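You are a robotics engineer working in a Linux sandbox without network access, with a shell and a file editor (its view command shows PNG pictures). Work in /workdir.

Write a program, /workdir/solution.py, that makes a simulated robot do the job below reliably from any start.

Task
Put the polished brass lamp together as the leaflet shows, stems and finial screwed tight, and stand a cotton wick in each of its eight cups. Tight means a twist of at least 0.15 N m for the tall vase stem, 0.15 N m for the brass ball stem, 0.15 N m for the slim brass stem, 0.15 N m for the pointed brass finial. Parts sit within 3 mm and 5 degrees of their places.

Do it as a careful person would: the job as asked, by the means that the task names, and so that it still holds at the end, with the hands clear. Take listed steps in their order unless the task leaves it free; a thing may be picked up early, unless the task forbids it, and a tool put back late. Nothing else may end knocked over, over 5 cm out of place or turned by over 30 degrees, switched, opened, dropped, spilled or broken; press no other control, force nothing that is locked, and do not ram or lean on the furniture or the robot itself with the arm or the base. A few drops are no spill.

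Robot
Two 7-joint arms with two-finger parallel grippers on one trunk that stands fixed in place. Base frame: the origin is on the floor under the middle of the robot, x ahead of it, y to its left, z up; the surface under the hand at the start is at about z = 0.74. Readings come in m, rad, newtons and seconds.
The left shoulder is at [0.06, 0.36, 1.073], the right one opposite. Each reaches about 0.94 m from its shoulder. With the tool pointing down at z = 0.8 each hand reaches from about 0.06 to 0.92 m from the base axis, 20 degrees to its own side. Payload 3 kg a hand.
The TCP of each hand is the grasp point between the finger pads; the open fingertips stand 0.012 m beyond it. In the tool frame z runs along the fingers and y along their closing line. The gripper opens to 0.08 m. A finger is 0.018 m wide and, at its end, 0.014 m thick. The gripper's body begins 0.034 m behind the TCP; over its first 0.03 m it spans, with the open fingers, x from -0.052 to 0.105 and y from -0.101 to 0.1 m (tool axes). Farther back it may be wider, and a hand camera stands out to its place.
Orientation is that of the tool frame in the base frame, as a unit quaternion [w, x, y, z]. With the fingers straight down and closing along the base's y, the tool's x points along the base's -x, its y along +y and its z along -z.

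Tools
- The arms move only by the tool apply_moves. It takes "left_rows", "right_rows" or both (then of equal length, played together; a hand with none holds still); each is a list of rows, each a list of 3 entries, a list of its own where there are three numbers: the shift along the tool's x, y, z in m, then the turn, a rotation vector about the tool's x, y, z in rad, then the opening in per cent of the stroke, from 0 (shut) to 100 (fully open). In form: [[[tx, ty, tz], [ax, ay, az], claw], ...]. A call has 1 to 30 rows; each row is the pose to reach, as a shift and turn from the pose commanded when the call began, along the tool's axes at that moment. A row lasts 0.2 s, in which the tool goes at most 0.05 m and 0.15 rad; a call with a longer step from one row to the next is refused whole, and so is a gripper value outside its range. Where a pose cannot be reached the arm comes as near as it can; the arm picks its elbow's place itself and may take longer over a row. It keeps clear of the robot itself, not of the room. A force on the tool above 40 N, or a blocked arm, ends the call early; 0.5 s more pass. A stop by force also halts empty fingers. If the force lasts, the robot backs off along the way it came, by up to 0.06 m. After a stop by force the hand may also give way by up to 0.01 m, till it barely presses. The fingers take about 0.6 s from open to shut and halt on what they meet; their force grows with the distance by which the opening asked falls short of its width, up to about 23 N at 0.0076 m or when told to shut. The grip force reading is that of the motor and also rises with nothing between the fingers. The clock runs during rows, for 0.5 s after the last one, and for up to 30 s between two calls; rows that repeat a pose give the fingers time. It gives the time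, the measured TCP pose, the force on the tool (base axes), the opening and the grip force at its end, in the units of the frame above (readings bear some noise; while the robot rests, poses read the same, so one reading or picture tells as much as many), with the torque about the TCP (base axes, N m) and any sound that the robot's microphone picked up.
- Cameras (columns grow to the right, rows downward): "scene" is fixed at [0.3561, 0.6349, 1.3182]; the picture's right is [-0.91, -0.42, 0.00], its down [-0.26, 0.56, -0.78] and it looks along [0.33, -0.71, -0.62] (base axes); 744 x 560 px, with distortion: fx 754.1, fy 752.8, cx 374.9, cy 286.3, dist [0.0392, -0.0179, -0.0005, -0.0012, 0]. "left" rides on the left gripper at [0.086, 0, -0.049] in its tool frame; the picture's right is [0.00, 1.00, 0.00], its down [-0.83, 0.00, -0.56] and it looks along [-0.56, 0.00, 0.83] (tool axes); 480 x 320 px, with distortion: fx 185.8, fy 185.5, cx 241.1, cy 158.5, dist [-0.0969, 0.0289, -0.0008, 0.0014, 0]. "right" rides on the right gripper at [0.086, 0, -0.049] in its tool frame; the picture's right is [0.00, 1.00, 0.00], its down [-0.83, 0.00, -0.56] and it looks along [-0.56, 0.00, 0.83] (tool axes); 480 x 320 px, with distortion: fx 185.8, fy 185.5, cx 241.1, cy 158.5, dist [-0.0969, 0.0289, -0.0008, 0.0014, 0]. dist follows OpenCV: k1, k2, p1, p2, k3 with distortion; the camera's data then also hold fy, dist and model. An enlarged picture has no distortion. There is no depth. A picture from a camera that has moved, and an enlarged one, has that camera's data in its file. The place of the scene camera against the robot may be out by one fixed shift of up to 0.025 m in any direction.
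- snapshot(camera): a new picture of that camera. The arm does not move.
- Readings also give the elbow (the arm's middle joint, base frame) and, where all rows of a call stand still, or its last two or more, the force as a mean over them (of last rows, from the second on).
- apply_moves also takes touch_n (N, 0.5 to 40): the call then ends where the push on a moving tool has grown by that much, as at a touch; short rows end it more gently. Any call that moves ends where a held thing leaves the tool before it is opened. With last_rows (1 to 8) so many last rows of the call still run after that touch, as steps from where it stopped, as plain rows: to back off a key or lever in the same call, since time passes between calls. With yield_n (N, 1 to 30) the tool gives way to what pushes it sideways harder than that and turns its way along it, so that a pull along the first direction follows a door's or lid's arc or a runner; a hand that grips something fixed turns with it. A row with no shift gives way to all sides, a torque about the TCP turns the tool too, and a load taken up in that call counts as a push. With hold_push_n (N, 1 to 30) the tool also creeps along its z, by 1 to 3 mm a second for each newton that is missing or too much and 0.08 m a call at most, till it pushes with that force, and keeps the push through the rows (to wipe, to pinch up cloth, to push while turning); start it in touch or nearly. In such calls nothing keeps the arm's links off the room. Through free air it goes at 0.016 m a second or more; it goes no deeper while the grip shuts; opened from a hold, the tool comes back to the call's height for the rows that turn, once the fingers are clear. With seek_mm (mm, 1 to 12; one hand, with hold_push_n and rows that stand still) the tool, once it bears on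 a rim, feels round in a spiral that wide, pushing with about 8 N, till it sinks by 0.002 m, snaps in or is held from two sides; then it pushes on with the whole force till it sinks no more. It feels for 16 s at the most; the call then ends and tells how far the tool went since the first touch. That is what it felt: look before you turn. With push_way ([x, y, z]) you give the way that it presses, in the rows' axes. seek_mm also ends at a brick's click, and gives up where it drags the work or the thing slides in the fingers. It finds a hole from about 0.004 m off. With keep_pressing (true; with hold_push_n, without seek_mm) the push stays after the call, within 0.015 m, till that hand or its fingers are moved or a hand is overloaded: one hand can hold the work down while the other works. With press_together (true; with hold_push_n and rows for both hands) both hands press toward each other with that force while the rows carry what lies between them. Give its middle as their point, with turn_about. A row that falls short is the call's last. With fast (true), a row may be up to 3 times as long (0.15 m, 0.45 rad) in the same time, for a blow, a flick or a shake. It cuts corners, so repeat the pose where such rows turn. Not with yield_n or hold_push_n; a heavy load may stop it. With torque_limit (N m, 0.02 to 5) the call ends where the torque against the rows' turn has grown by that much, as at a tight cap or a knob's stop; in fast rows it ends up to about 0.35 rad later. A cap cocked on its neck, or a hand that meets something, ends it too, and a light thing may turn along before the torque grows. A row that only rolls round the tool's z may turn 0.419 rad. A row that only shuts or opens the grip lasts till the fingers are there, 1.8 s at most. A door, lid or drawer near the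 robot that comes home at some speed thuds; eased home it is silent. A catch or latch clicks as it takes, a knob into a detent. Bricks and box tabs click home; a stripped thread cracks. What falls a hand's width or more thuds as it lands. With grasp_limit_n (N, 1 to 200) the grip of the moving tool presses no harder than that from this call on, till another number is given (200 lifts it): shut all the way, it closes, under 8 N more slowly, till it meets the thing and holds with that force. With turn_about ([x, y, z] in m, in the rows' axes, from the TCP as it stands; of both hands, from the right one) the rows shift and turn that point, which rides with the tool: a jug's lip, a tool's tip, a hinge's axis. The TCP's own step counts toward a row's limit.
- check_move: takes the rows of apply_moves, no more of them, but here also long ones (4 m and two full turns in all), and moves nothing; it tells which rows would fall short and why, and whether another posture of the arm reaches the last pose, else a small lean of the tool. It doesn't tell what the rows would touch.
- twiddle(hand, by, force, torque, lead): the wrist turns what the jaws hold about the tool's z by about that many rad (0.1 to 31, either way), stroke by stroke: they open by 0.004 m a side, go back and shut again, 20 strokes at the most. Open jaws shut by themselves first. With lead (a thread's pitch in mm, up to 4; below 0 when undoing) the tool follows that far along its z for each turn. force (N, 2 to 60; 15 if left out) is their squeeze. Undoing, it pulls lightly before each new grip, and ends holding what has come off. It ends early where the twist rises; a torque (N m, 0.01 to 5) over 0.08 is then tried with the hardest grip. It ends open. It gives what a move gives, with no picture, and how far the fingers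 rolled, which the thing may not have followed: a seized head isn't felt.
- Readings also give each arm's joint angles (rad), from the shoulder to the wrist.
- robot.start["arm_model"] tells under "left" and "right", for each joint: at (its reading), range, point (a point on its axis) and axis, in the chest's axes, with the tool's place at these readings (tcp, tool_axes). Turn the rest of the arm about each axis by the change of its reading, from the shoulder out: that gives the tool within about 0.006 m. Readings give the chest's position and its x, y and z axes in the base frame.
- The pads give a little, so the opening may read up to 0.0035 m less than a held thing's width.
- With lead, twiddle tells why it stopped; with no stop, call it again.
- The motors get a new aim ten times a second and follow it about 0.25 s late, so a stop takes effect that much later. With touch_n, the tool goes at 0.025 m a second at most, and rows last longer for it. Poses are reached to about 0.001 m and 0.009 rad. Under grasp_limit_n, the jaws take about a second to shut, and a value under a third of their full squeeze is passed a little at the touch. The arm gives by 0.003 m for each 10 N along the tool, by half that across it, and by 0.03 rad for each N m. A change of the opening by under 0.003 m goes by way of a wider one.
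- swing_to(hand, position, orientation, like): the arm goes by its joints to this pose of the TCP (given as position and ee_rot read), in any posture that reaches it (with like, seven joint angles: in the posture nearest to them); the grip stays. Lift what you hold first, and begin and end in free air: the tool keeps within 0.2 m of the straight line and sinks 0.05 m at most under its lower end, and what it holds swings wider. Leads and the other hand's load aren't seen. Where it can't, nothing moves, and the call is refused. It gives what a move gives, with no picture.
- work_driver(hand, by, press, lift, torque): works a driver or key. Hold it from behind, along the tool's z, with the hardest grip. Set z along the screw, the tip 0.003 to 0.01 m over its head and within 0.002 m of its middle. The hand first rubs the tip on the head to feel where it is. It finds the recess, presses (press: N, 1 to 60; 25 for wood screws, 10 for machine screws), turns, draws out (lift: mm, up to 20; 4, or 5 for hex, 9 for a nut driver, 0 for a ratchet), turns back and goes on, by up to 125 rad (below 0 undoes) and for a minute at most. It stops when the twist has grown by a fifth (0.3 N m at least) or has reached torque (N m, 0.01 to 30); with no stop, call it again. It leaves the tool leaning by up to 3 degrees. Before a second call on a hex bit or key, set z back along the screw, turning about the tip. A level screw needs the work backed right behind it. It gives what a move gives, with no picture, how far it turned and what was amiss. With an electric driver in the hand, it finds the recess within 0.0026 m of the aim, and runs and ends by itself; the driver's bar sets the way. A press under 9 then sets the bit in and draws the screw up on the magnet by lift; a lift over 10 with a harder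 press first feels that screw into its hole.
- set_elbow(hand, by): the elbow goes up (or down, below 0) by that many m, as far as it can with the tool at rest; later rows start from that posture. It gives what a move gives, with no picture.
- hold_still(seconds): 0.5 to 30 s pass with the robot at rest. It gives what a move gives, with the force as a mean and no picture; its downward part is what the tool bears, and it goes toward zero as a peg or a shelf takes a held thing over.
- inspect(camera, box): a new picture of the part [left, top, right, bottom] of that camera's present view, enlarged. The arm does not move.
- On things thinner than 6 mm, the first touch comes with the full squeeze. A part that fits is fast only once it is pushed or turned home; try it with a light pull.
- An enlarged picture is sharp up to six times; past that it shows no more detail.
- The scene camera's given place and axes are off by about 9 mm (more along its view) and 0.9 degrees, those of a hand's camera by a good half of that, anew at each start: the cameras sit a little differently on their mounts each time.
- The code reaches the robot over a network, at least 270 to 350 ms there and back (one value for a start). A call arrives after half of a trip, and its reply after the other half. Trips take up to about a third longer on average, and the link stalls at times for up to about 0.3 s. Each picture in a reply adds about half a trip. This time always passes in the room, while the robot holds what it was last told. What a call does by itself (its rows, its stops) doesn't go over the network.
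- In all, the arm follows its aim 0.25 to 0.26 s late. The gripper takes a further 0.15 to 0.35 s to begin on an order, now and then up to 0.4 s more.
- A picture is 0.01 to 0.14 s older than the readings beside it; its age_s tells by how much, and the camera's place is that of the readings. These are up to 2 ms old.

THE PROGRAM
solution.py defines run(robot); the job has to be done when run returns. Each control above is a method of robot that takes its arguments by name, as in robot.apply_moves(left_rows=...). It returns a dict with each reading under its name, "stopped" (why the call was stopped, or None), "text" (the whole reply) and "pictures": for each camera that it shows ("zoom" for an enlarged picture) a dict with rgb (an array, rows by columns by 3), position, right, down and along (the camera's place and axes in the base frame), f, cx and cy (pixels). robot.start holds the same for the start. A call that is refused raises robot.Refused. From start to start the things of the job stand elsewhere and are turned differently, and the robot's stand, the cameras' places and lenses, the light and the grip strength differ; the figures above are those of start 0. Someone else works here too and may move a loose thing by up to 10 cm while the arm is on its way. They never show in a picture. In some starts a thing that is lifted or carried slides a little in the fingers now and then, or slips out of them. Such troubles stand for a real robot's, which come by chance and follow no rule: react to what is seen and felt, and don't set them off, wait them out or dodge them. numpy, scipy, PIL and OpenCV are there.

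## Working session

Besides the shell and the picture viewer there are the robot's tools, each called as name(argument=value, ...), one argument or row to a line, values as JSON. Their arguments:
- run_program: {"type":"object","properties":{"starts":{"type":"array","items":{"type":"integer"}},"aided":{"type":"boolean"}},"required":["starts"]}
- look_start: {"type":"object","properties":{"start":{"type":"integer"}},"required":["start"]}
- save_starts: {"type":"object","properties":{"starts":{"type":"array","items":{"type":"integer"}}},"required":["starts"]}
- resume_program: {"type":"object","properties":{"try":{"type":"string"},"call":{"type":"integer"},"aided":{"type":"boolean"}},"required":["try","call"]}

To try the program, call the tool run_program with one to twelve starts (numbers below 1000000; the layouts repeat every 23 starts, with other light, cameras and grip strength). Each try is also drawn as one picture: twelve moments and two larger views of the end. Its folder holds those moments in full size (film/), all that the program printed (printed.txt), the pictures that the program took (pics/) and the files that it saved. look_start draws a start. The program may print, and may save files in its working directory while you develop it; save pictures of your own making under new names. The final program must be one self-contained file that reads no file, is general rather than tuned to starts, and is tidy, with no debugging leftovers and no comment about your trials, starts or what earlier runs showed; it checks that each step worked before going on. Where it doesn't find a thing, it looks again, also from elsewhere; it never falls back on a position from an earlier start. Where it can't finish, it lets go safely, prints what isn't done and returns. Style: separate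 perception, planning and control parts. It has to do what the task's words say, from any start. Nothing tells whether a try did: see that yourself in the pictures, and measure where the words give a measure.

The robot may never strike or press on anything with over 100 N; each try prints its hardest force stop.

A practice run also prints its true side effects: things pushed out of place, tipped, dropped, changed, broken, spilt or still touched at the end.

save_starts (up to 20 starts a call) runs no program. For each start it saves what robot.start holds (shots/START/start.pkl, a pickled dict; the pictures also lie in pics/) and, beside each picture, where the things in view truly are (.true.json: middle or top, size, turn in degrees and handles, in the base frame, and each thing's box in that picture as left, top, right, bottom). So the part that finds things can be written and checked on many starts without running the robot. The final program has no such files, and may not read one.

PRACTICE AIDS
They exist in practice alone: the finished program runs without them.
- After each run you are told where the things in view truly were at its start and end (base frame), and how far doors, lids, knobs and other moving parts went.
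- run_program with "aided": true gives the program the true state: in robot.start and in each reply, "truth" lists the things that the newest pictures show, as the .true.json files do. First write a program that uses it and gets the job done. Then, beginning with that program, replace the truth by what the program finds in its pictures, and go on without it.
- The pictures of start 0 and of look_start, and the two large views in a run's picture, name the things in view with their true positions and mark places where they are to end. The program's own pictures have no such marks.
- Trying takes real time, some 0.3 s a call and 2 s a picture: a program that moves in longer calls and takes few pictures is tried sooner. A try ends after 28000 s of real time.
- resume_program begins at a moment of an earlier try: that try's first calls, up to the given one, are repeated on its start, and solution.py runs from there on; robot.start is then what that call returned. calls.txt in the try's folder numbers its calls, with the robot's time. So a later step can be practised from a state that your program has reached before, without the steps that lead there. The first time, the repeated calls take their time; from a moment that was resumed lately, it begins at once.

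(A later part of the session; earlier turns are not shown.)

```bash
cd /workdir && cat src/r_work.py src/s_job.py
```

```text
SEATED = 0.18
TWISTS = (0.25, 0.21, 0.18, 0.16)


class HoleSearch:
    """A belief about where a stud's tip truly is. A bore's mouth is a cone, so the nearer a miss, the deeper it ends."""

    MOUTH, CATCH = 2.6 * MM, 0.75 * MM

    def __init__(self, tip):
        steps = np.linspace(-4, 4, 41) * MM
        offsets = np.array([(x, y, 0) for x in steps for y in steps])
        spread = np.linalg.norm(offsets, axis=1) / MM
        self.places, self.heights = tip + offsets, tip[2] + steps
        self.belief = np.outer(np.exp(-0.5 * (spread / 0.7) ** 2) + 0.05 * np.exp(-0.5 * (spread / 1.7) ** 2),
                               np.exp(-0.5 * (steps / MM - 0.3) ** 2))

    def catches(self, aims):
        return np.exp(-(apart(aims[..., None, :], self.places) / self.CATCH) ** 3)

    def best(self):
        return self.places[(self.catches(self.places) @ self.belief.sum(1)).argmax()]

    def missed(self, base):
        """Take in where the part's base was stopped."""
        sinks = np.maximum(self.MOUTH - apart(self.places, base), 0)
        errors = base[2] + sinks[:, None] - self.heights
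        self.belief *= (1 - 0.85 * self.catches(base))[:, None] * (np.exp(-0.5 * (errors / (0.3 * MM)) ** 2) + 0.05)
        self.belief /= self.belief.sum()


class Worker:
    """The skills of a hand with one part: taking it, standing it, putting it on the stud and screwing it."""

    def __init__(self, hand, bench):
        self.hand, self.bench = hand, bench
        self.hold_seen = True

    def sight(self, thing, reach):
        """Look closely at a thing and correct its pose. Gives the picture."""
        view = self.hand.zoom_on([thing], reach + 5 * MM)
        pose, support = locate(thing, view, reach, self.bench.hiding(thing))
        note("sight", thing, pose, support)
        if support < enough(thing.part):
            raise Lost(thing, "is not where it was")
        self.bench.place(thing, pose)
        return view

    def glimpse(self, thing, reach):
        """Like a sight, but it may come to nothing where something is in the way. Gives the pictures that show it."""
        try:
            return [self.sight(thing, reach)]
        except Lost:
            if self.bench.space().sees(self.hand.preview().pose.at, thing) > 6 * MM:
                raise
            return []

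    def take(self, thing, grasp):
        """Pick up a thing, looking at it again on the way down."""
        hand, hold, planned = self.hand, grasp.hold, replace(thing)

        def over(height):
            if np.linalg.norm(thing.ends - planned.ends, axis=1).max() > 5 * MM:
                raise Shifted(f"the {thing.part.name} is off the place that was planned for")
            return grasp.pose.shifted(thing.middle - planned.middle + UP * height)

        def descend(height):
            if hand.feel(over(height), 6) and hand.pose.at[2] > over(height + 3 * MM).at[2]:
                raise Missed(thing, "could not be got at")

        hand.opening = hold.gap
        hand.enter(grasp.pose, UP * grasp.lift, self.bench.space())
        views = self.glimpse(thing, 0.02)
        descend(0.036)
        views += self.glimpse(thing, 6 * MM if views else 0.012)
        if len(views) == 2:
            thing.pose = triangulate(thing, views, self.bench.hiding(thing))
        note("both", thing, thing.pose)
        descend(0.0)
        hand.grip(0, grasp_limit_n=8 if thing.part is WICK else 200)
        if not -4.5 * MM < hand.width - hold.width < 5 * MM:
            hand.grip(hold.gap)
            raise Missed(thing, "did not come between the fingers")
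        hand.take_up(thing, hold, hold.after if hold.thin and not thing.fallen else self.measure_hold(thing))
        hand.source = hand.aim
        note("held", thing, hand.held)
        hand.move(hand.aim.shifted(UP * 0.008), pace=0.004)
        hand.withdraw(0.02)

    def measure_hold(self, thing):
        """The pose in the tool's frame of a thing that is gripped but still rests where it was."""
        view = self.hand.zoom_on([thing], 6 * MM)
        pose, support = fit(thing.model, [view], SLIDING, 2.5 * MM, self.bench.hiding(thing), thing.part.balance)
        note("gripped", thing, pose, support)
        tool = self.hand.tool_in(view)
        centred = thing.pose.shifted(-tool.axes[:, 1] * tool.inward(thing.middle)[1] * (1, 1, 0))
        credible = support > (0.6 if thing.part is WICK else 0.35) and apart(pose.at, centred.at) < 3 * MM
        return tool.inverse() @ (pose if credible else centred)

    def check_hold(self):
        """See whether the part has slid in the fingers, and note how it sits now. Tells whether it has."""
        hand, thing = self.hand, self.hand.load
        view = hand.zoom_on([thing], 0.012)
        pose, support, before = refit_held(thing, hand.tool_in(view), view, hand.hold.thin)
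        shift = np.linalg.norm(Thing(thing.part, pose).ends - thing.ends, axis=1).max()
        note("hold", thing, pose, support, before, shift, hand.tool_in(view).inverse() @ pose)
        self.hold_seen = max(support, before) > 0.3
        slid = self.hold_seen and shift > MM and support > before + 0.1
        if slid:
            hand.take_up(thing, hand.hold, hand.tool_in(view).inverse() @ pose)
        return slid

    def carry_to(self, spot, aside=0.0):
        """Carry the part to over a spot. Gives the tool pose that sets it there."""
        hand, thing = self.hand, self.hand.load
        for _ in range(4):
            pose = footing(hand.arm, thing.part, spot, hand.held, hand.hold.gap)[1]
            if pose is None:
                raise NoWay(f"the {thing.part.name} can't be set down as it is held")
            hand.enter(pose, UP * spot.lift - aside * pose.axes[:, 0], self.bench.space([thing]), 0.025)
            if not self.check_hold():
                return pose
        raise Trouble(f"the {thing.part.name} keeps sliding in the fingers")

    def carry_to_lamp(self, spot, top, aside=0.0):
        """Carry the part to over a spot on this part of the lamp. Gives its yaw there, and a picture of the lamp."""
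        yaw = (self.carry_to(spot, aside) @ self.hand.held).yaw
        if not self.hold_seen:
            raise Trouble(f"the {self.hand.load.part.name} can't be made out in the fingers")
        before = top.pose.at
        view = self.sight(top, 8 * MM)
        if apart(top.pose.at, before) > 6 * MM:
            raise Shifted("the lamp has moved")
        return yaw, view

    def tool_for(self, base, yaw):
        return upright(*base, yaw) @ self.hand.held.inverse()

    def lower(self, height, force, step):
        """Lower the part's base to this height. Tells whether it met something on the way."""
        return self.hand.feel(self.hand.aim.shifted(UP * (height - self.hand.load.pose.at[2])), force, step)

    def let_go(self):
        hand = self.hand
        hand.load = None
        hand.grip(hand.hold.gap)

    def stand(self, spot):
        """Set the part down on the table. A wick is too light and soft to be felt landing."""
        hand, thing = self.hand, self.hand.load
        pose = self.carry_to(spot)
        depth = -0.3 * MM if thing.part is WICK and self.hold_seen else 5 * MM
        hand.move(pose.shifted(UP * 0.045), pace=0.02)
        if not hand.feel(pose.shifted(UP * 0.007), 4):
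            hand.feel(pose.shifted(-UP * depth), 3.5, 1.2 * MM)
        elif self.hold_seen:
            self.bench.taken.append(spot.pose.at)
            raise Trouble(f"something stands where the {thing.part.name} was to go")
        self.let_go()
        thing.pose = upright(*spot.pose.at, thing.pose.yaw)
        hand.withdraw()
        self.glimpse(thing, 0.012)

    def put_back(self):
        """Leave the part where it was taken from."""
        hand = self.hand
        hand.enter(hand.source, UP * 0.06, self.bench.space([hand.load]), 0.025)
        hand.feel(hand.source, 4)
        self.let_go()
        hand.withdraw()

    def stud_place(self, view):
        """Where the tip of the lamp's stud is. A loose part round it may be off its middle."""
        lamp = self.bench.lamp
        if lamp.stem is not lamp.parts[-1]:
            pose, _ = fit(lamp.stem.model, [view], SLIDING[:2] * 0.06, MM, self.bench.hiding(lamp.stem))
            lamp.place(lamp.stem, pose)
        return lamp.tip

    def find_stud(self, tip, yaw):
        """Dab the part lightly on the stud's tip till its bore goes over it."""
        hand, thing = self.hand, self.hand.load
        search = HoleSearch(tip)
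        hand.move(self.tool_for(tip + UP * 0.025, yaw), pace=0.015)
        self.check_hold()
        for attempt in range(30):
            hand.move(self.tool_for(search.best() + UP * 3.5 * MM, yaw), pace=0.008)
            blocked = self.lower(tip[2] - 4 * MM, 2.5, 0.8 * MM)
            note("peck", blocked, thing.pose.at - tip)
            if not blocked or thing.pose.at[2] < tip[2] - 2.7 * MM:
                return
            search.missed(thing.pose.at)
            hand.move(hand.aim.shifted(UP * 4 * MM), pace=0.004)
            if attempt % 3 == 0:
                self.check_hold()
        raise Trouble(f"the {thing.part.name} does not go over the stud")

    def mount(self, spot):
        """Lower the part over the lamp's stud till it rests on the part below or on its thread, and leave it there."""
        hand, thing, lamp = self.hand, self.hand.load, self.bench.lamp
        yaw, view = self.carry_to_lamp(spot, lamp.parts[-1], 0.03 if thing.part.cups else 0.0)
        self.find_stud(self.stud_place(view), yaw)
        rest = lamp.perch(thing.part)
        for force in (5, 8):
            self.lower(rest[2] - 2.5 * MM, force, 2 * MM)
            note("rest", thing.pose.at - lamp.tip, thing.pose.at[2] - rest[2])
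            if thing.pose.at[2] < rest[2] + 2.5 * MM:
                break
        else:
            raise Trouble(f"the {thing.part.name} sticks on the stud")
        self.let_go()
        self.bench.put_on(thing, thing.pose.yaw)
        hand.withdraw()
        self.sight(thing, 4 * MM)

    def turn_top(self, by, twist, squeeze=60):
        """Set the hand squarely round the lamp's top part and turn it. Tells whether the twist rose as high as asked."""
        hand, lamp = self.hand, self.bench.lamp
        top = lamp.parts[-1]
        axes = hand_axes(hand.arm.yaw_and_lean(hand.aim)[0])
        hand.feel(Pose(top.pose.outward(UP * top.part.grip_height), axes), 6, 2.5 * MM)
        rolled, risen = hand.twiddle(by=by, force=squeeze, torque=twist, lead=float(np.copysign(top.part.lead, by)))
        turns = np.clip(np.copysign(rolled, by) / (2 * np.pi), lamp.turns_left - top.part.turns, lamp.turns_left)
        top.pose = top.pose.shifted(-UP * turns * top.part.lead * MM)
        return risen

    def screw(self, grasp):
        """Run the lamp's top part down its thread and tighten it as far as the fingers can."""
        hand, lamp = self.hand, self.bench.lamp
        top = lamp.parts[-1]
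        hand.opening = grasp.hold.gap
        hand.enter(grasp.pose, UP * grasp.lift, self.bench.space())
        runs = [(15, 15)] * (top.part.turns // 3) + [(9, 60)] * 2
        seated = any(self.turn_top(by, SEATED, squeeze) for by, squeeze in runs)
        if lamp.turns_left > 1:
            self.turn_top(2 * np.pi * (lamp.turns_left - top.part.turns) - 1, 1.0)
            hand.grip(grasp.hold.gap)
            raise Trouble(f"the {top.part.name} went askew on its thread")
        top.pose = top.pose.shifted(-UP * lamp.turns_left * top.part.lead * MM)
        if any(self.turn_top(1, twist) for twist in TWISTS if twist > SEATED or not seated) or seated:
            lamp.tight.add(top.part)
        note("screwed", top, seated, top.part in lamp.tight)
        hand.grip(grasp.hold.gap)
        hand.withdraw()
        self.sight(top, 4 * MM)

    def set_wick(self, spot, dish, cup):
        """Stand the wick in a cup."""
        hand, wick = self.hand, self.hand.load
        yaw, _ = self.carry_to_lamp(spot, dish)
        hand.move(self.tool_for(dish.floor_of(cup) + UP * 0.02, yaw), pace=0.015)
        self.check_hold()
        floor = cup_floor(dish, cup, hand.zoom(dish.floor_of(cup), 0.022), 0.6 * MM, self.bench.hiding(dish))
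        note("floor", floor - dish.floor_of(cup))
        correction = np.zeros(3)
        for _ in range(5):
            hand.move(*(self.tool_for(floor + correction + UP * height, yaw) for height in (0.013, 0.008)), pace=0.008)
            error = (wick.pose.at - floor) * (1, 1, 0)
            if np.linalg.norm(error) < 0.8 * MM:
                break
            correction -= 0.5 * error
        self.lower(floor[2] + 0.8 * MM, 3, 1.5 * MM)
        note("cup", wick.pose.at - floor)
        if wick.pose.at[2] > floor[2] + 4 * MM:
            raise Trouble("the wick does not go into its cup")
        self.let_go()
        wick.pose = Pose(floor)
        self.bench.forget(wick)
        self.bench.lamp.wicks[dish, cup] = wick
        hand.withdraw()

    def wick_astray(self, dish, cup, tolerance):
        """Look at the wick in a cup. Tells whether it leans or is off the cup's middle."""
        wick = self.bench.lamp.wicks[dish, cup]
        view = self.sight(wick, 6 * MM)
        offset = apart(wick.pose.at, cup_floor(dish, cup, view, 4 * MM, self.bench.hiding(dish)))
        lean = lean_of(wick, view, self.bench.hiding(wick))
        note("wick", offset, lean)
        return offset > tolerance or lean > 0.1


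# --------------------------------------------------------------------------
# The job
# --------------------------------------------------------------------------

class Job:
    """Chooses the next step from what is known of the table, and deals with steps that go wrong."""

    PATIENCE = 30

    def __init__(self, robot):
        self.robot = robot
        readings = dict(robot.start)
        self.hands = {side: Hand(robot, side, readings) for side in SIDES}
        self.bench = Bench(Clutter())
        self.scout = Scout(self.hands, self.bench)
        self.origin = self.destination = None
        self.vetted, self.lost, self.unchecked = set(), [], []
        self.tries = Counter()

    @property
    def foot(self):
        return self.bench.lamp.parts[0]

    @property
    def site(self):
        """Where the lamp is to be built."""
        return self.foot.pose.at if self.destination is None else self.destination

    @property
    def planned_lamp(self):
        return self.bench.lamp if self.destination is None else Lamp([Thing(FOOT, Pose(self.destination))])

    def worker(self, arm):
        return Worker(self.scout.call(arm), self.bench)

    def choose_site(self):
        """Choose where to build. Once a part is on the foot, the lamp stays where it is."""
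        self.origin, site = self.foot.pose.at, self.bench.choose_site()
        movable = len(self.bench.lamp.parts) == 1 and self.tries[self.foot] < 4
        self.destination = site if movable and apart(site, self.origin) > 5 * MM else None
        self.vetted.clear()

    def shift(self, thing, grasp, target):
        note("SHIFT", thing, grasp.arm.side, grasp.hold.pitch, grasp.hold.width, grasp.cost, target.pose.at)
        self.tries[thing] += 1
        worker = self.worker(grasp.arm)
        worker.take(thing, grasp)
        worker.stand(target)

    def settle_foot(self):
        """Carry the foot to the site, or else build where it stands."""
        bench, target = self.bench, self.bench.spot_for(self.foot, self.site)
        free = all(apart(thing.middle, self.site) > FOOT.radius + thing.part.radius + 4 * MM for thing in bench.loose)
        grasp = find_grasp(FOOT, bench.spot_of(self.foot), target) if free and self.tries[self.foot] < 4 else None
        if grasp:
            self.shift(self.foot, grasp, target)
        else:
            self.vetted.clear()
        self.origin, self.destination = self.foot.pose.at, None

    def relocate(self, thing, urgent):
        """Move a thing to a handy place, or first a neighbour that is in the way. Tells whether there was a way."""
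        bench, lamp = self.bench, self.planned_lamp

        def handy(place, moved=thing):
            return bench.handy(moved, lamp, place) and (moved is thing or apart(place, thing.middle) > 0.18)

        options = [(thing, handy, 0.0)]
        if not bench.ways_to_lift(thing)[1]:
            options += [(other, partial(handy, moved=other), 0.0) for other in bench.blockers(thing)]
        options += [(thing, handy, give) for give in (5 * MM, 0.01)]
        if urgent or thing.fallen:
            options += [(thing, lambda place: apart(place, thing.pose.at) > 0.05, give) for give in (0.0, 0.01, 0.016)]
        for moved, suits, give in options:
            plan = bench.plan_shift(moved, self.site, suits, give) if self.tries[moved] < 6 else None
            if plan:
                self.shift(moved, *plan)
                return True
        return False

    def vet(self, thing):
        """Move a thing now if it would be hard to take when its turn comes."""
        if self.bench.handy(thing, self.planned_lamp) or self.tries[thing] >= 3 or not self.relocate(thing, False):
            self.vetted.add(thing)

    def park(self, hand):
        """Stand what a hand holds on a free place, or else put it back."""
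        bench, thing = self.bench, hand.load
        worker = self.worker(hand.arm)
        worker.check_hold()
        self.vetted.discard(thing)
        for place in bench.parking_places(thing, self.site, [hand.arm]):
            spot = bench.spot_for(thing, place)
            if footing(hand.arm, thing.part, spot, hand.held, hand.hold.gap)[1]:
                return worker.stand(spot)
        return worker.put_back()

    def add_part(self, part):
        bench = self.bench
        thing = next((thing for thing in bench.loose if thing.part is part), None)
        if thing is None:
            raise Hopeless(f"the {part.name} was not found")
        target = bench.seat_for(thing)
        grasp = None if thing.fallen else find_grasp(part, bench.spot_of(thing), target)
        if grasp:
            note("PART", thing, grasp.arm.side, grasp.cost)
            worker = self.worker(grasp.arm)
            worker.take(thing, grasp)
            worker.mount(target)
        elif not self.relocate(thing, True):
            raise Hopeless(f"the {part.name} can't be got at")

    def set_anew(self, top):
        """Have the lamp's top part lifted off and put on again, if a hand can do that."""
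        self.tries[top.part] += 1
        bench = self.bench
        bench.loose.append(bench.lamp.parts.pop())
        self.vetted.add(top)
        if find_grasp(top.part, bench.spot_of(top), bench.seat_for(top)) is None:
            bench.put_on(top, top.pose.yaw)

    def tighten(self, top):
        """Screw the lamp's top part tight. The dish under it may turn along, so that has to be looked at afterwards."""
        lamp = self.bench.lamp
        grasp = min(map(self.bench.screwing_grasp, ARMS.values()),
                    key=lambda grasp: grasp.cost + 3 * apart(self.hands[grasp.arm.side].aim.at, top.pose.at))
        self.tries[top.part] += 1
        self.unchecked = lamp.dishes + list(lamp.wicks) * (top.part is SLIM)
        if grasp.cost < np.inf:
            self.worker(grasp.arm).screw(grasp)

    def add_wick(self, dish, cup):
        """Fill a cup with the nearest wick that can be brought there. One that is astray in it is set right."""
        bench, floor = self.bench, dish.floor_of(cup)
        wicks = sorted((thing for thing in bench.loose if thing.part is WICK),
                       key=lambda wick: np.linalg.norm(wick.middle - floor))
        wicks = [wick for wick in wicks[:1] if np.linalg.norm(wick.middle - floor) < 0.035] or wicks
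        for wick in wicks:
            target = bench.cup_for(wick, dish, cup)
            grasp = None if wick.fallen else find_grasp(WICK, bench.spot_of(wick), target)
            if grasp:
                note("WICK", wick, grasp.arm.side, grasp.hold.pitch, grasp.cost)
                worker = self.worker(grasp.arm)
                worker.take(wick, grasp)
                self.tries[dish, cup] += 1
                worker.set_wick(target, dish, cup)
                if len(bench.lamp.wicks) == ALL_PARTS.count(WICK):
                    self.unchecked = bench.lamp.dishes + list(bench.lamp.wicks)
                if worker.wick_astray(dish, cup, 2 * MM):
                    self.redo(dish, cup)
                return
        if not any(self.relocate(wick, True) for wick in wicks):
            self.tries[dish, cup] = self.PATIENCE

    def redo(self, dish, cup):
        """Have a wick that is astray in its cup set anew, if a hand can get at it."""
        bench, wick = self.bench, self.bench.lamp.wicks[dish, cup]
        if self.tries[dish, cup] < 3 and find_grasp(WICK, bench.spot_of(wick), bench.cup_for(wick, dish, cup)):
            bench.forget(wick)
            bench.loose.append(wick)
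            self.vetted.add(wick)

    def check(self, item):
        """Look at a dish of the lamp, or at the wick in one of its cups."""
        lamp = self.bench.lamp
        if item in lamp.parts and not self.scout.confirm(item):
            raise Lost(item, "can't be made out")
        if item in lamp.wicks:
            wick, seen = lamp.wicks[item], False
            for hand in self.scout.visit(self.bench.vantages(wick, 3)):
                with suppress(Lost):
                    if not Worker(hand, self.bench).wick_astray(*item, 2.6 * MM):
                        return
                    seen = True
            if not seen:
                raise Lost(wick, "can't be made out in its cup")
            self.redo(*item)

    def step(self):
        """Take the next step. Tells whether there was one."""
        bench, lamp, top = self.bench, self.bench.lamp, self.bench.lamp.parts[-1]
        laden = [hand for hand in self.hands.values() if hand.load]
        unvetted = [thing for thing in bench.loose if thing not in self.vetted]
        cups = [cup for cup in lamp.empty_cups if self.tries[cup] < 6]
        if self.lost:
            self.scout.find_again(self.lost.pop())
        elif laden:
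            self.park(laden[0])
        elif self.origin is None or apart(self.foot.pose.at, self.origin) > 0.02:
            self.choose_site()
        elif unvetted:
            self.vet(min(unvetted, key=lambda thing: apart(thing.pose.at, self.site)))
        elif self.destination is not None:
            self.settle_foot()
        elif top.part.lead and top.part not in lamp.tight and self.tries[top.part] < 3:
            self.tighten(top)
        elif self.unchecked:
            self.check(self.unchecked.pop(0))
        elif cups:
            self.add_wick(*cups[0])
        elif top.part is DISH3 and abs(lamp.twist) > 0.055 and self.tries[DISH3] < 2:
            self.set_anew(top)
        elif lamp.next_part:
            self.add_part(lamp.next_part)
        else:
            return False
        return True

    def recover(self, trouble):
        """Back out of a step that went wrong."""
        note("TROUBLE", type(trouble).__name__, trouble)
        if isinstance(trouble, Lost):
            self.lost.append(trouble.thing)
        for hand in self.hands.values():
            if hand.task and type(trouble) not in (Shifted, Lost):
                self.bench.shunned.append((hand.arm, hand.task))
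            try:
                hand.withdraw()
            except Lost as slip:
                self.lost.append(slip.thing)

    def build(self):
        for _ in range(self.PATIENCE):
            try:
                while self.step():
                    pass
                return
            except Hopeless:
                raise
            except (Trouble, self.robot.Refused) as trouble:
                self.recover(trouble)
        raise Hopeless("too many steps went wrong")

    def stand_clear(self):
        """Put down what is still held, and take both hands away."""
        for hand in self.hands.values():
            with suppress(Trouble, self.robot.Refused):
                hand.withdraw()
                if hand.load:
                    self.park(hand)
            with suppress(Trouble, self.robot.Refused):
                hand.withdraw()
                self.scout.rest(hand)

    def undone(self):
        """List what is not done."""
        lamp = self.bench.lamp
        faults = [f"the {part.name} is not on the lamp" for part in BRASS_PARTS[max(len(lamp.parts), 1):]]
        faults += [f"the {thing.part.name} is not known to be tight" for thing in lamp.parts
                   if thing.part.lead and thing.part not in lamp.tight]
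        empty = ALL_PARTS.count(WICK) - len(lamp.wicks)
        return faults + [f"{empty} of the cups have no wick"] * (empty > 0)


def run(robot):
    job = Job(robot)
    try:
        job.scout.survey()
        job.build()
    except (Trouble, robot.Refused) as trouble:
        print(f"Stopped: {trouble}.")
    job.stand_clear()
    faults = job.undone()
    print(f"Not done: {'; '.join(faults)}." if faults else "The lamp is together and has a wick in each cup.")
```

```bash
cd /workdir && cat src/m_hand.py; cat dev/s1.py; cat dev/hook.py; cat dev/lib.py
```

```text
# --------------------------------------------------------------------------
# Control
# --------------------------------------------------------------------------

class Stopped(Trouble):
    """A move ended early, for a reason that was not asked for."""


class Shifted(Trouble):
    """A thing was found off its place, so that the plan for it no longer holds."""


class Lost(Trouble):
    """It is no longer known where a thing is."""

    def __init__(self, thing, reason):
        super().__init__(f"the {thing.part.name} {reason}")
        self.thing = thing


class Missed(Lost):
    """The fingers did not get hold of a thing."""


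class Hopeless(Trouble):
    """There is no use in trying again."""


class Hand:
    """One arm with its gripper and camera.

    Rows count from the commanded pose, which no reading gives, so the hand keeps an estimate of it: its aim.
    Its load is the thing that it holds, and its source the pose at which it took that. Its task is the pose at which it
    is to work, and its entry the pose above that.
    """

    def __init__(self, robot, side, readings):
        self.robot, self.side, self.readings = robot, side, readings
        self.arm = ARMS[side]
        self.camera = Camera()
        self.aim = self.pose
        self.doubt = MM
        self.opening = min(self.width, FULL_OPENING)
        self.load = self.hold = self.source = self.task = self.entry = None
        self.usual_posture = self.reading("joint angles")
        self.cramped = False
        self.lens = robot.snapshot(camera=side)["pictures"][side]
        self.lens_place = self.pose.inverse() @ View(self.lens, self.camera).stated

    def reading(self, name):
        return self.readings[f"{self.side}_{name}"]

    @property
    def pose(self):
        w, x, y, z = self.reading("ee_rot")
        return Pose(np.array(self.reading("position"), float), Rotation.from_quat([x, y, z, w]).as_matrix())

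    @property
    def width(self):
        return self.reading("grip_width")

    @property
    def held(self):
        """The load's pose in the tool's frame."""
        return self.hold.after

    def read(self, reply):
        self.readings.update({name: value for name, value in reply.items() if name != "pictures"})
        return reply

    def take_up(self, thing, hold, held):
        self.load, self.hold = thing, replace(hold, after=held)
        thing.pose = self.pose @ held

    def follow_load(self, stopped):
        """Keep the load's pose in step with the hand, as long as it is still there."""
        thing = self.load
        thing.pose = self.pose @ self.held
        if "left the tool" in stopped or (self.width < MM and not self.hold.thin):
            self.load, thing.pose = None, upright(*on_table(thing.middle), thing.pose.yaw)
            self.take_aim()
            raise Lost(thing, "has slipped out of the fingers")

    def settle_aim(self, travel, scatter):
        """Draw the aim toward the measured pose, the more so the farther the hand has gone unchecked."""
        self.doubt = np.hypot(self.doubt, 0.1 * MM + 0.004 * travel)
        error = self.pose.at - self.aim.at
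        twist = Rotation.from_matrix(self.pose.axes @ self.aim.axes.T).as_rotvec()
        if np.linalg.norm(error) > 5 * MM or np.linalg.norm(twist) > 0.03:
            return self.take_aim()
        gain = self.doubt ** 2 / (self.doubt ** 2 + scatter ** 2)
        self.aim = Pose(self.aim.at + gain * error, turn(0.2 * twist) @ self.aim.axes)
        self.doubt *= np.sqrt(1 - gain)

    def take_aim(self):
        self.aim, self.doubt = self.pose, MM

    def play(self, poses, **options):
        """Run one call through these poses, a row to each."""
        rows = []
        for pose in poses:
            step = self.aim.inverse() @ pose
            rows.append([step.at.tolist(), Rotation.from_matrix(step.axes).as_rotvec().tolist(),
                         float(np.clip(100 * self.opening / FULL_OPENING, 0, 100))])
        start = self.aim
        reply = self.read(self.robot.apply_moves(**{f"{self.side}_rows": rows}, **options))
        way = poses[-1].at - start.at
        travel = np.linalg.norm(way)
        if reply["stopped"] and "as much as was asked" not in reply["stopped"]:
            self.take_aim()
        elif reply["stopped"]:
            self.aim = start.shifted(unit(way) * ((self.pose.at - start.at) @ unit(way)))
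        else:
            self.aim = poses[-1]
            self.settle_aim(travel, 0.6 * MM if travel < 0.1 else 1.5 * MM)
        if self.load:
            self.follow_load(reply["stopped"] or "")
        return reply["stopped"]

    def move(self, *goals, pace=0.04):
        """Go through these poses in free air, easing in and out of each leg, and come to rest."""
        legs = []
        for start, goal in zip((self.aim, *goals), goals):
            legs += self.arm.legs(start, goal, pace)
        legs[-1] += [goals[-1]] * 2
        while legs:
            poses = legs.pop(0)
            while legs and len(poses) + len(legs[0]) <= MAX_ROWS:
                poses = poses + legs.pop(0)
            stopped = self.play(poses)
            if stopped:
                raise Stopped(stopped)
        if np.linalg.norm(self.pose.at - goals[-1].at) > 0.012:
            self.cramped = True
            raise Stopped("the hand fell short")

    def way_to(self, goal, space):
        load = load_balls(self.load.part, self.held) if self.load else None
        return space.route(self.arm, self.aim, goal, max(self.opening, self.width), load)

    def unwind(self, space):
        """Take the hand up and aside as it is turned, and there swing the arm back into its usual posture."""
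        clear = self.arm.rest.shifted(UP * 0.08)
        with suppress(Stopped):
            self.move(*self.way_to(Pose(clear.at, self.aim.axes), space))
        self.cramped = False
        if self.pose.at[2] > clear.at[2] - 0.06:
            x, y, z, w = Rotation.from_matrix(clear.axes).as_quat().tolist()
            self.read(self.robot.swing_to(hand=self.side, position=clear.at.tolist(), orientation=[w, x, y, z],
                                          like=list(self.usual_posture)))
            self.take_aim()

    def travel(self, goal, space, pace=0.04):
        """Go to this pose by a free way. A wrist that has flipped over and an elbow that has strayed are put right."""
        if self.cramped or (abs(self.reading("joint angles")[4]) > 1.7 and not self.load):
            self.unwind(space)
        self.move(*self.way_to(goal, space), pace=pace)
        elbow = self.arm.joints(*stacked([self.pose]))[1][0]
        if np.linalg.norm(elbow - self.reading("elbow")) > 0.08:
            self.read(self.robot.set_elbow(hand=self.side, by=float(elbow[2] - self.reading("elbow")[2])))

    def enter(self, task, offset, space, pace=0.04):
        """Go to the pose from which the hand is to go down to a task."""
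        self.task = task
        self.travel(task.shifted(offset), space, pace)
        self.entry = self.aim

    def withdraw(self, pace=0.015):
        """Rise straight to the height from which the hand went down."""
        if self.entry and self.entry.at[2] > self.aim.at[2] + 2 * MM:
            self.move(self.aim.shifted(UP * (self.entry.at[2] - self.aim.at[2])), pace=pace)
        self.task = self.entry = None

    def feel(self, goal, force, step=4 * MM):
        """Go slowly to this pose. Tells whether the hand met something on the way."""
        count = int(np.clip(np.ceil(np.linalg.norm(goal.at - self.aim.at) / step), 1, MAX_ROWS))
        stopped = self.play(self.arm.between(self.aim, goal, np.arange(1, count + 1) / count), touch_n=force)
        if stopped and "as much as was asked" not in stopped:
            raise Stopped(stopped)
        return bool(stopped)

    def grip(self, opening, **options):
        self.opening = opening
        self.play([self.aim], **options)
        self.doubt = MM

    def twiddle(self, **options):
        """Turn what is between the fingers. Gives how far they rolled, and whether the twist rose as asked."""
        reply = self.read(self.robot.twiddle(hand=self.side, **options))
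        self.opening = self.width
        self.take_aim()
        return abs(reply.get("fingers rolled", 0.0)), "torque asked" in (reply["stopped"] or "")

    def fingers(self):
        return Fingers(self.pose, self.width + 2 * MM, self.camera.margin)

    def tool_in(self, view):
        """Where the tool was when this picture was taken."""
        return view.stated @ self.lens_place.inverse()

    def view_of(self, picture):
        view = View(picture, self.camera, [self.fingers()])
        if self.load:
            self.load.pose = self.tool_in(view) @ self.held
        return view

    def look(self):
        """Take the whole picture."""
        view = self.view_of(self.robot.snapshot(camera=self.side)["pictures"][self.side])
        view.blockers += [Cover(view, [self.load])] if self.load else []
        return view

    def preview(self, pose=None):
        """The view that the camera would have with the hand at this pose."""
        pose = pose or self.pose
        view = View(self.lens, self.camera, [replace(self.fingers(), tool=pose)])
        view.stated = pose @ self.lens_place
        return view

    def zoom(self, points, margin):
        """Take an enlarged picture of these points, with a margin in metres round them."""
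        view = self.preview()
        points = np.reshape(points, (-1, 3))
        pixels = view.project(points)
        pad = margin * view.scale(points.mean(0))
        low, high = pixels.min(0) - pad, pixels.max(0) + pad
        half = view.size / 2 * np.clip(((high - low) / view.size).max(), 1 / 6.5, 1)
        middle = np.clip((low + high) / 2, half, view.size - half)
        box = [int(round(edge)) for edge in (*(middle - half), *(middle + half))]
        return self.view_of(self.robot.inspect(camera=self.side, box=box)["pictures"]["zoom"])

    def zoom_on(self, things, margin):
        corners = [thing.pose.outward(solid.rings(8).reshape(-1, 3)) for thing in things for solid in thing.part.solids]
        return self.zoom(np.concatenate(corners), margin)

exec(open('/workdir/dev/lib.py').read())
job=checkpoint('020_start33',289); b=job.bench; cams={s:job.hands[s].camera for s in SIDES}
V,_=rviews('020_start33',cams)
b.forget(next(t for t in b.loose if t.part is VASE))
print([(t.part.name,t.pose.at) for t in b.loose if apart(t.pose.at,np.array([.53,-.2]))<.12])
ims=[]
for a,c in ((294,310),(313,351),(353,401)):
    views=[v for v in V if a<=v.n<=c and v.dist.any()]
    for v in views: v.blockers+=[*b.clutter.boards,Cover(v,b.things)]
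    print(len(views),[(s.round(3),round(ar*1e6)) for s,ar in brass_spots(views)])
    for o in guess_brass(views,[VASE],True): print([(round(s,2),t.pose.at.round(3),round(t.pose.tilt,1)) for s,t in o[:3]])
    g=vote(views,[v.brass for v in views],area_grid(.004,TABLE_Z+.008))[30:110,80:180][::-1,::-1]
    ims.append(cv2.resize(g,None,fx=4,fy=4,interpolation=0))
ims+=[next(v for v in V if v.n==n).rgb for n in (295,301,311)]
sheet(ims,3)

# ---- dev hook ----
import pickle as _pk, time as _tm, traceback as _tb, os as _os, io as _io, zlib as _zl
_LOG=open('log.txt','w'); _REC=open('rec.pkl','wb')
def log(*a):
    print(*a,file=_LOG); _LOG.flush()
def _fmt(a):
    if isinstance(a,Thing): return a.part.name.replace(' ','_')+str((a.pose.at*1000).round(1))
    if isinstance(a,Pose): return 'P'+str((a.at*1000).round(1))+str(np.degrees(Rotation.from_matrix(a.axes if a.axes[2,2]>0 else FINGERS_DOWN@a.axes).as_rotvec()).round(1))
    if isinstance(a,np.ndarray): return str((a*1000).round(2))
    if isinstance(a,float): return '%.4g'%a
    return str(a)
def note(*a): log('>',*map(_fmt,a))
np.set_printoptions(suppress=True)
def _pack(r):
    r=dict(r)
    if r.get('pictures'): r['pictures']={k:dict(p,rgb=cv2.imencode('.png',p['rgb'],[cv2.IMWRITE_PNG_COMPRESSION,1])[1]) for k,p in r['pictures'].items()}
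    return r
class _Rec:
    def __init__(s,robot):
        s._r=robot; s.start=robot.start; s.Refused=robot.Refused; s.n=0; s.truth=robot.start.get('truth'); s.tag=''
        _pk.dump(('start',{},_pack(robot.start),''),_REC)
    def __getattr__(s,name):
        def call(**kw):
            s.n+=1
            try: r=getattr(s._r,name)(**kw)
            except s.Refused as e:
                log(s.n,name,'REFUSED',e); _pk.dump((name,kw,str(e),s.tag),_REC); _REC.flush(); raise
            _pk.dump((name,kw,_pack(r),s.tag),_REC); _REC.flush()
            if r.get('truth'): s.truth=r['truth']
            side=kw.get('hand') or ('left' if 'left_rows' in kw else 'right')
            o={k:v for k,v in kw.items() if not k.endswith('rows')}
            if 'time' in r and name not in('snapshot','inspect'):
                g=lambda k:r[side+'_'+k]
                ex=[l for l in r['text'].split('\n') if not l.startswith(('time','left_','right_','chest','truth')) and 'joints allow' not in l]
                log(f"#{s.n} {r['time']:.0f}s {name[:5]} {side[0]} n{len(kw.get(side+'_rows',[]))}",g('position'),'F',g('ft_force'),'w',g('grip_width'),g('grip_force'),o or '',[e[:110] for e in ex] or '')
            else: log(f"#{s.n} {name}")
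            return r
        return call
class _Saver(_pk.Pickler):
    def persistent_id(s,o):
        if isinstance(o,type) and globals().get(o.__name__) is o and o.__module__==__name__: return ('class',o.__name__)
        if isinstance(o,Part): return ('part',o.name)
        if isinstance(o,Arm): return ('arm',o.side)
        if isinstance(o,_Rec): return ('robot',0)
        if isinstance(o,View): return ('none',0)
class _Loader(_pk.Unpickler):
    def persistent_load(s,p):
        k,n=p
        return {'class':lambda:globals()[n],'part':lambda:next(q for q in (*BRASS_PARTS,WICK) if q.name==n),'arm':lambda:ARMS[n],'robot':lambda:globals().get('ROBOT'),'none':lambda:None}[k]()
def _load(path): return _Loader(_io.BytesIO(_zl.decompress(open(path,'rb').read()))).load()
_step=Job.step; _SAVED=[-1]
def _saving_step(job):
    if ROBOT.n!=_SAVED[0]:
        _SAVED[0]=ROBOT.n; b=_io.BytesIO(); c=job.bench.clutter; f=c.field; c.field=None
        _Saver(b).dump(job); c.field=f; open(f'ck{ROBOT.n}.z','wb').write(_zl.compress(b.getvalue(),1))
        log('== checkpoint',ROBOT.n,'cpu %.0f'%_tm.process_time())
    return _step(job)
Job.step=_saving_step
_recover=Job.recover; _SEEN=Counter()
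def _counting(job,t):
    k=str(t)[:40]; _SEEN[k]+=1
    _recover(job,t)
    if _SEEN[k]>=(8 if 'wick' in k else 5): raise Hopeless('DEV: loop '+k)
Job.recover=_counting
def _restore(path):
    job=_load(path); c=job.bench.clutter; c.__init__(c.heights,c.open_table==0,c.boards); return job
_run=run
def run(robot):
    global ROBOT
    ROBOT=_Rec(robot); t=_tm.process_time()
    log('can read workdir',_os.path.exists('/workdir/NOTES.md'),_os.getcwd())
    try:
        if globals().get('RESUME'):
            ROBOT.n=int(RESUME.split('/ck')[-1][:-2]); j=_restore(RESUME); globals().get('TWEAK',lambda j:0)(j); j.build(); j.stand_clear(); print(j.undone())
        else: _run(ROBOT)
    except Exception:
        log(_tb.format_exc()); print('CRASH',_tb.format_exc()[-200:])
    log('cpu',_tm.process_time()-t)
import sys,pickle,glob,os
for f in sorted(glob.glob('/workdir/src/*.py')): exec(compile(open(f).read(),f,'exec'))
from PIL import Image,ImageDraw
np.set_printoptions(precision=4,suppress=True,linewidth=160)
BYNAME={'brass lamp foot':FOOT,'brass bell collar':COLLAR,'flat brass ring':RING,'five-cup oil dish':DISH5,'three-cup oil dish':DISH3,'cotton wick':WICK,'tall vase stem':VASE,'brass ball stem':BALL,'slim brass stem':SLIM,'pointed brass finial':FINIAL}
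def tpose(t): return upright(t['centre'][0],t['centre'][1],t['foot_top_z'][0],np.radians(t['yaw']))
def overlay(view,models,k=1,col=(0,255,255)):
    im=cv2.resize(view.rgb,None,fx=k,fy=k,interpolation=cv2.INTER_CUBIC) if k!=1 else view.rgb.copy()
    for m in models:
        p,n,l=m.edges(view,[o for o in models if o is not m]); px=(view.project(m.pose.outward(p))+.5)*k-.5
        for q,li in zip(px,l): cv2.circle(im,tuple(np.round(q*8).astype(int)),6,col if li else (255,0,255),-1,cv2.LINE_AA,3)
    return im
def sheet(ims,nc=3,name='sheet',labels=None):
    h=max(i.shape[0] for i in ims); w=max(i.shape[1] for i in ims)
    S=Image.new('RGB',(w*nc,h*((len(ims)+nc-1)//nc)))
    for k,i in enumerate(ims):
        if i.ndim==2: i=np.dstack([np.clip(i*255,0,255).astype(np.uint8)]*3)
        a=Image.fromarray(i)
        if labels: ImageDraw.Draw(a).text((3,3),str(labels[k]),fill=(0,255,0))
        S.paste(a,(k%nc*w,k//nc*h))
    S.save(f'/workdir/tmp/{name}.png')
def load9(s):
    S=pickle.load(open(f'/workdir/runs/009_start{s}/shots.pkl','rb'))
    cams={c:Camera() for c in SIDES}
    for x in S[1:]:
        st=x["st"];c=x["cam"];q=st[c+"_ee_rot"]
        x["view"]=View(x["pic"],cams[c],[Fingers(Pose(np.array(st[c+"_position"]),Rotation.from_quat(q[1:]+q[:1]).as_matrix()),0.08,0.006)])
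    for c in SIDES:
        px=np.concatenate([x['pic']['rgb'][:150,100:380].reshape(-1,3) for x in S[1:] if x['cam']==c and x['tag']=='survey']).astype(float)
        px=px[(px.sum(1)>90)&(px.sum(1)<400)]
        g=np.median(px/px.mean(1,keepdims=True),0); cams[c].grey=g.astype(np.float32)
    return S[0]['truth'],S[1:],cams
def records(run):
    d=(glob.glob(f"/workdir/runs/{run}") or sorted(glob.glob(f"/workdir/runs/{run}*")))[-1]; f=open(d+'/rec.pkl','rb'); out=[]
    while True:
        try: out.append(pickle.load(f))
        except (EOFError,pickle.UnpicklingError): return out
def unpack(r):
    if isinstance(r,dict) and r.get('pictures'): r=dict(r,pictures={k:dict(p,rgb=cv2.imdecode(p['rgb'],1)) for k,p in r['pictures'].items()})
    return r
def rviews(run,cams=None):
    cams=cams or {c:Camera() for c in SIDES}; rd={}; out=[]
    for n,(name,kw,r,tag) in enumerate(records(run)):
        if isinstance(r,str): continue
        rd.update({k:v for k,v in r.items() if k!='pictures'})
        if name in('snapshot','inspect') and kw['camera']!='scene':
            c=kw['camera']; q=rd[c+'_ee_rot']; tool=Pose(np.array(rd[c+'_position']),Rotation.from_quat(q[1:]+q[:1]).as_matrix())
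            v=View(list(unpack(r)['pictures'].values())[0],cams[c],[Fingers(tool,rd[c+'_grip_width']+.002)])
            v.tag,v.n,v.side,v.tool,v.truth=tag,n,c,tool,r.get('truth'); out.append(v)
    return out,cams
def cal9(s):
    T,S,cams=load9(s)
    th={t['name']:Thing(BYNAME[t['name']],tpose(t)) for t in T if 'wick' not in t['name']}
    sg=[(x['view'],th[x['tag'].split(' ',1)[1]]) for x in S if x['tag'].startswith(('zoom','cal')) and 'wick' not in x['tag']]
    return T,S,cams,th,calibrate(sg,.74)
def topview(P,tb=.74,k=2.):
    im=np.zeros((int(880/k),int(1400/k),3),np.uint8); P=P[np.argsort(P[:,2])]
    h=np.clip((P[:,2]-tb)/.32,0,1); c=cv2.applyColorMap((h*255).astype(np.uint8)[:,None],cv2.COLORMAP_TURBO)[:,0,::-1]
    r=np.clip(((1.12-P[:,0])*1000/k).astype(int),0,im.shape[0]-1); q=np.clip(((.7-P[:,1])*1000/k).astype(int),0,im.shape[1]-1)
    im[r,q]=c
    return im
class Replay:
    class Refused(Exception): pass
    def __init__(s,run):
        s.R=records(run); s.start=unpack(s.R[0][2]); s.n=0; s.truth=s.start.get('truth'); s.tag=''
    def __getattr__(s,name):
        if name.startswith('_'): raise AttributeError(name)
        def call(**kw):
            s.n+=1
            if s.n>=len(s.R): raise EOFError('replay ended')
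            n,k,r,_=s.R[s.n]
            if n!=name: raise EOFError(f'replay diverged at {s.n}: {n} vs {name}')
            if isinstance(r,str): raise s.Refused(r)
            return unpack(r)
        return call
def log(*a): pass
PN={p.name:p for p in BRASS_PARTS+(WICK,)}
def part_named(n): return PN[n]
import copyreg; copyreg.pickle(Part,lambda p:(part_named,(p.name,)))
def keepof(s): return pickle.load(open(f'/workdir/tmp/k{s}.pkl','rb'))
def note(*a): pass
import io,zlib
class Loader(pickle.Unpickler):
    def persistent_load(s,p):
        k,n=p
        return {'class':lambda:globals()[n],'part':lambda:PN[n],'arm':lambda:ARMS[n],'robot':lambda:globals().get('ROBOT'),'none':lambda:None}[k]()
def checkpoint(run,n=None):
    d=sorted(glob.glob(f"/workdir/runs/{run}"))[-1]; ns=sorted(int(f.split('/ck')[-1][:-2]) for f in glob.glob(d+'/ck*.z'))
    n=ns[0] if n is None else ns[n] if n<0 else n
    job=Loader(io.BytesIO(zlib.decompress(open(f'{d}/ck{n}.z','rb').read()))).load(); c=job.bench.clutter; c.__init__(c.heights,c.open_table==0,getattr(c,'boards',())); return job
def benchmap(b,k=3,site=None):
    h=b.clutter.heights; im=cv2.applyColorMap((np.clip(h/.3,0,1)*255).astype(np.uint8),cv2.COLORMAP_TURBO)[...,::-1].copy(); im[h==0]=40; im[(h==0)&(b.clutter.open_table==0)]=110
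    im=cv2.resize(im[::-1,::-1],None,fx=k,fy=k,interpolation=cv2.INTER_NEAREST); H,W=h.shape
    px=lambda p:(int((W-.5-(p[1]-AREA[0,1])/.005)*k),int((H-.5-(p[0]-AREA[0,0])/.005)*k))
    for t in b.loose+b.lamp.parts[:1]: cv2.circle(im,px(t.pose.at),int(t.part.radius/.005*k),(255,255,255) if t.part is WICK else (255,200,0),-1 if t.part is WICK else 1)
    for a in ARMS.values(): cv2.circle(im,px(a.shoulder),int(.79/.005*k),(0,120,0),1)
    if site is not None: cv2.circle(im,px(site),int(.068/.005*k),(255,0,255),1)
    return im[:,int(10*k):-int(10*k)]
```

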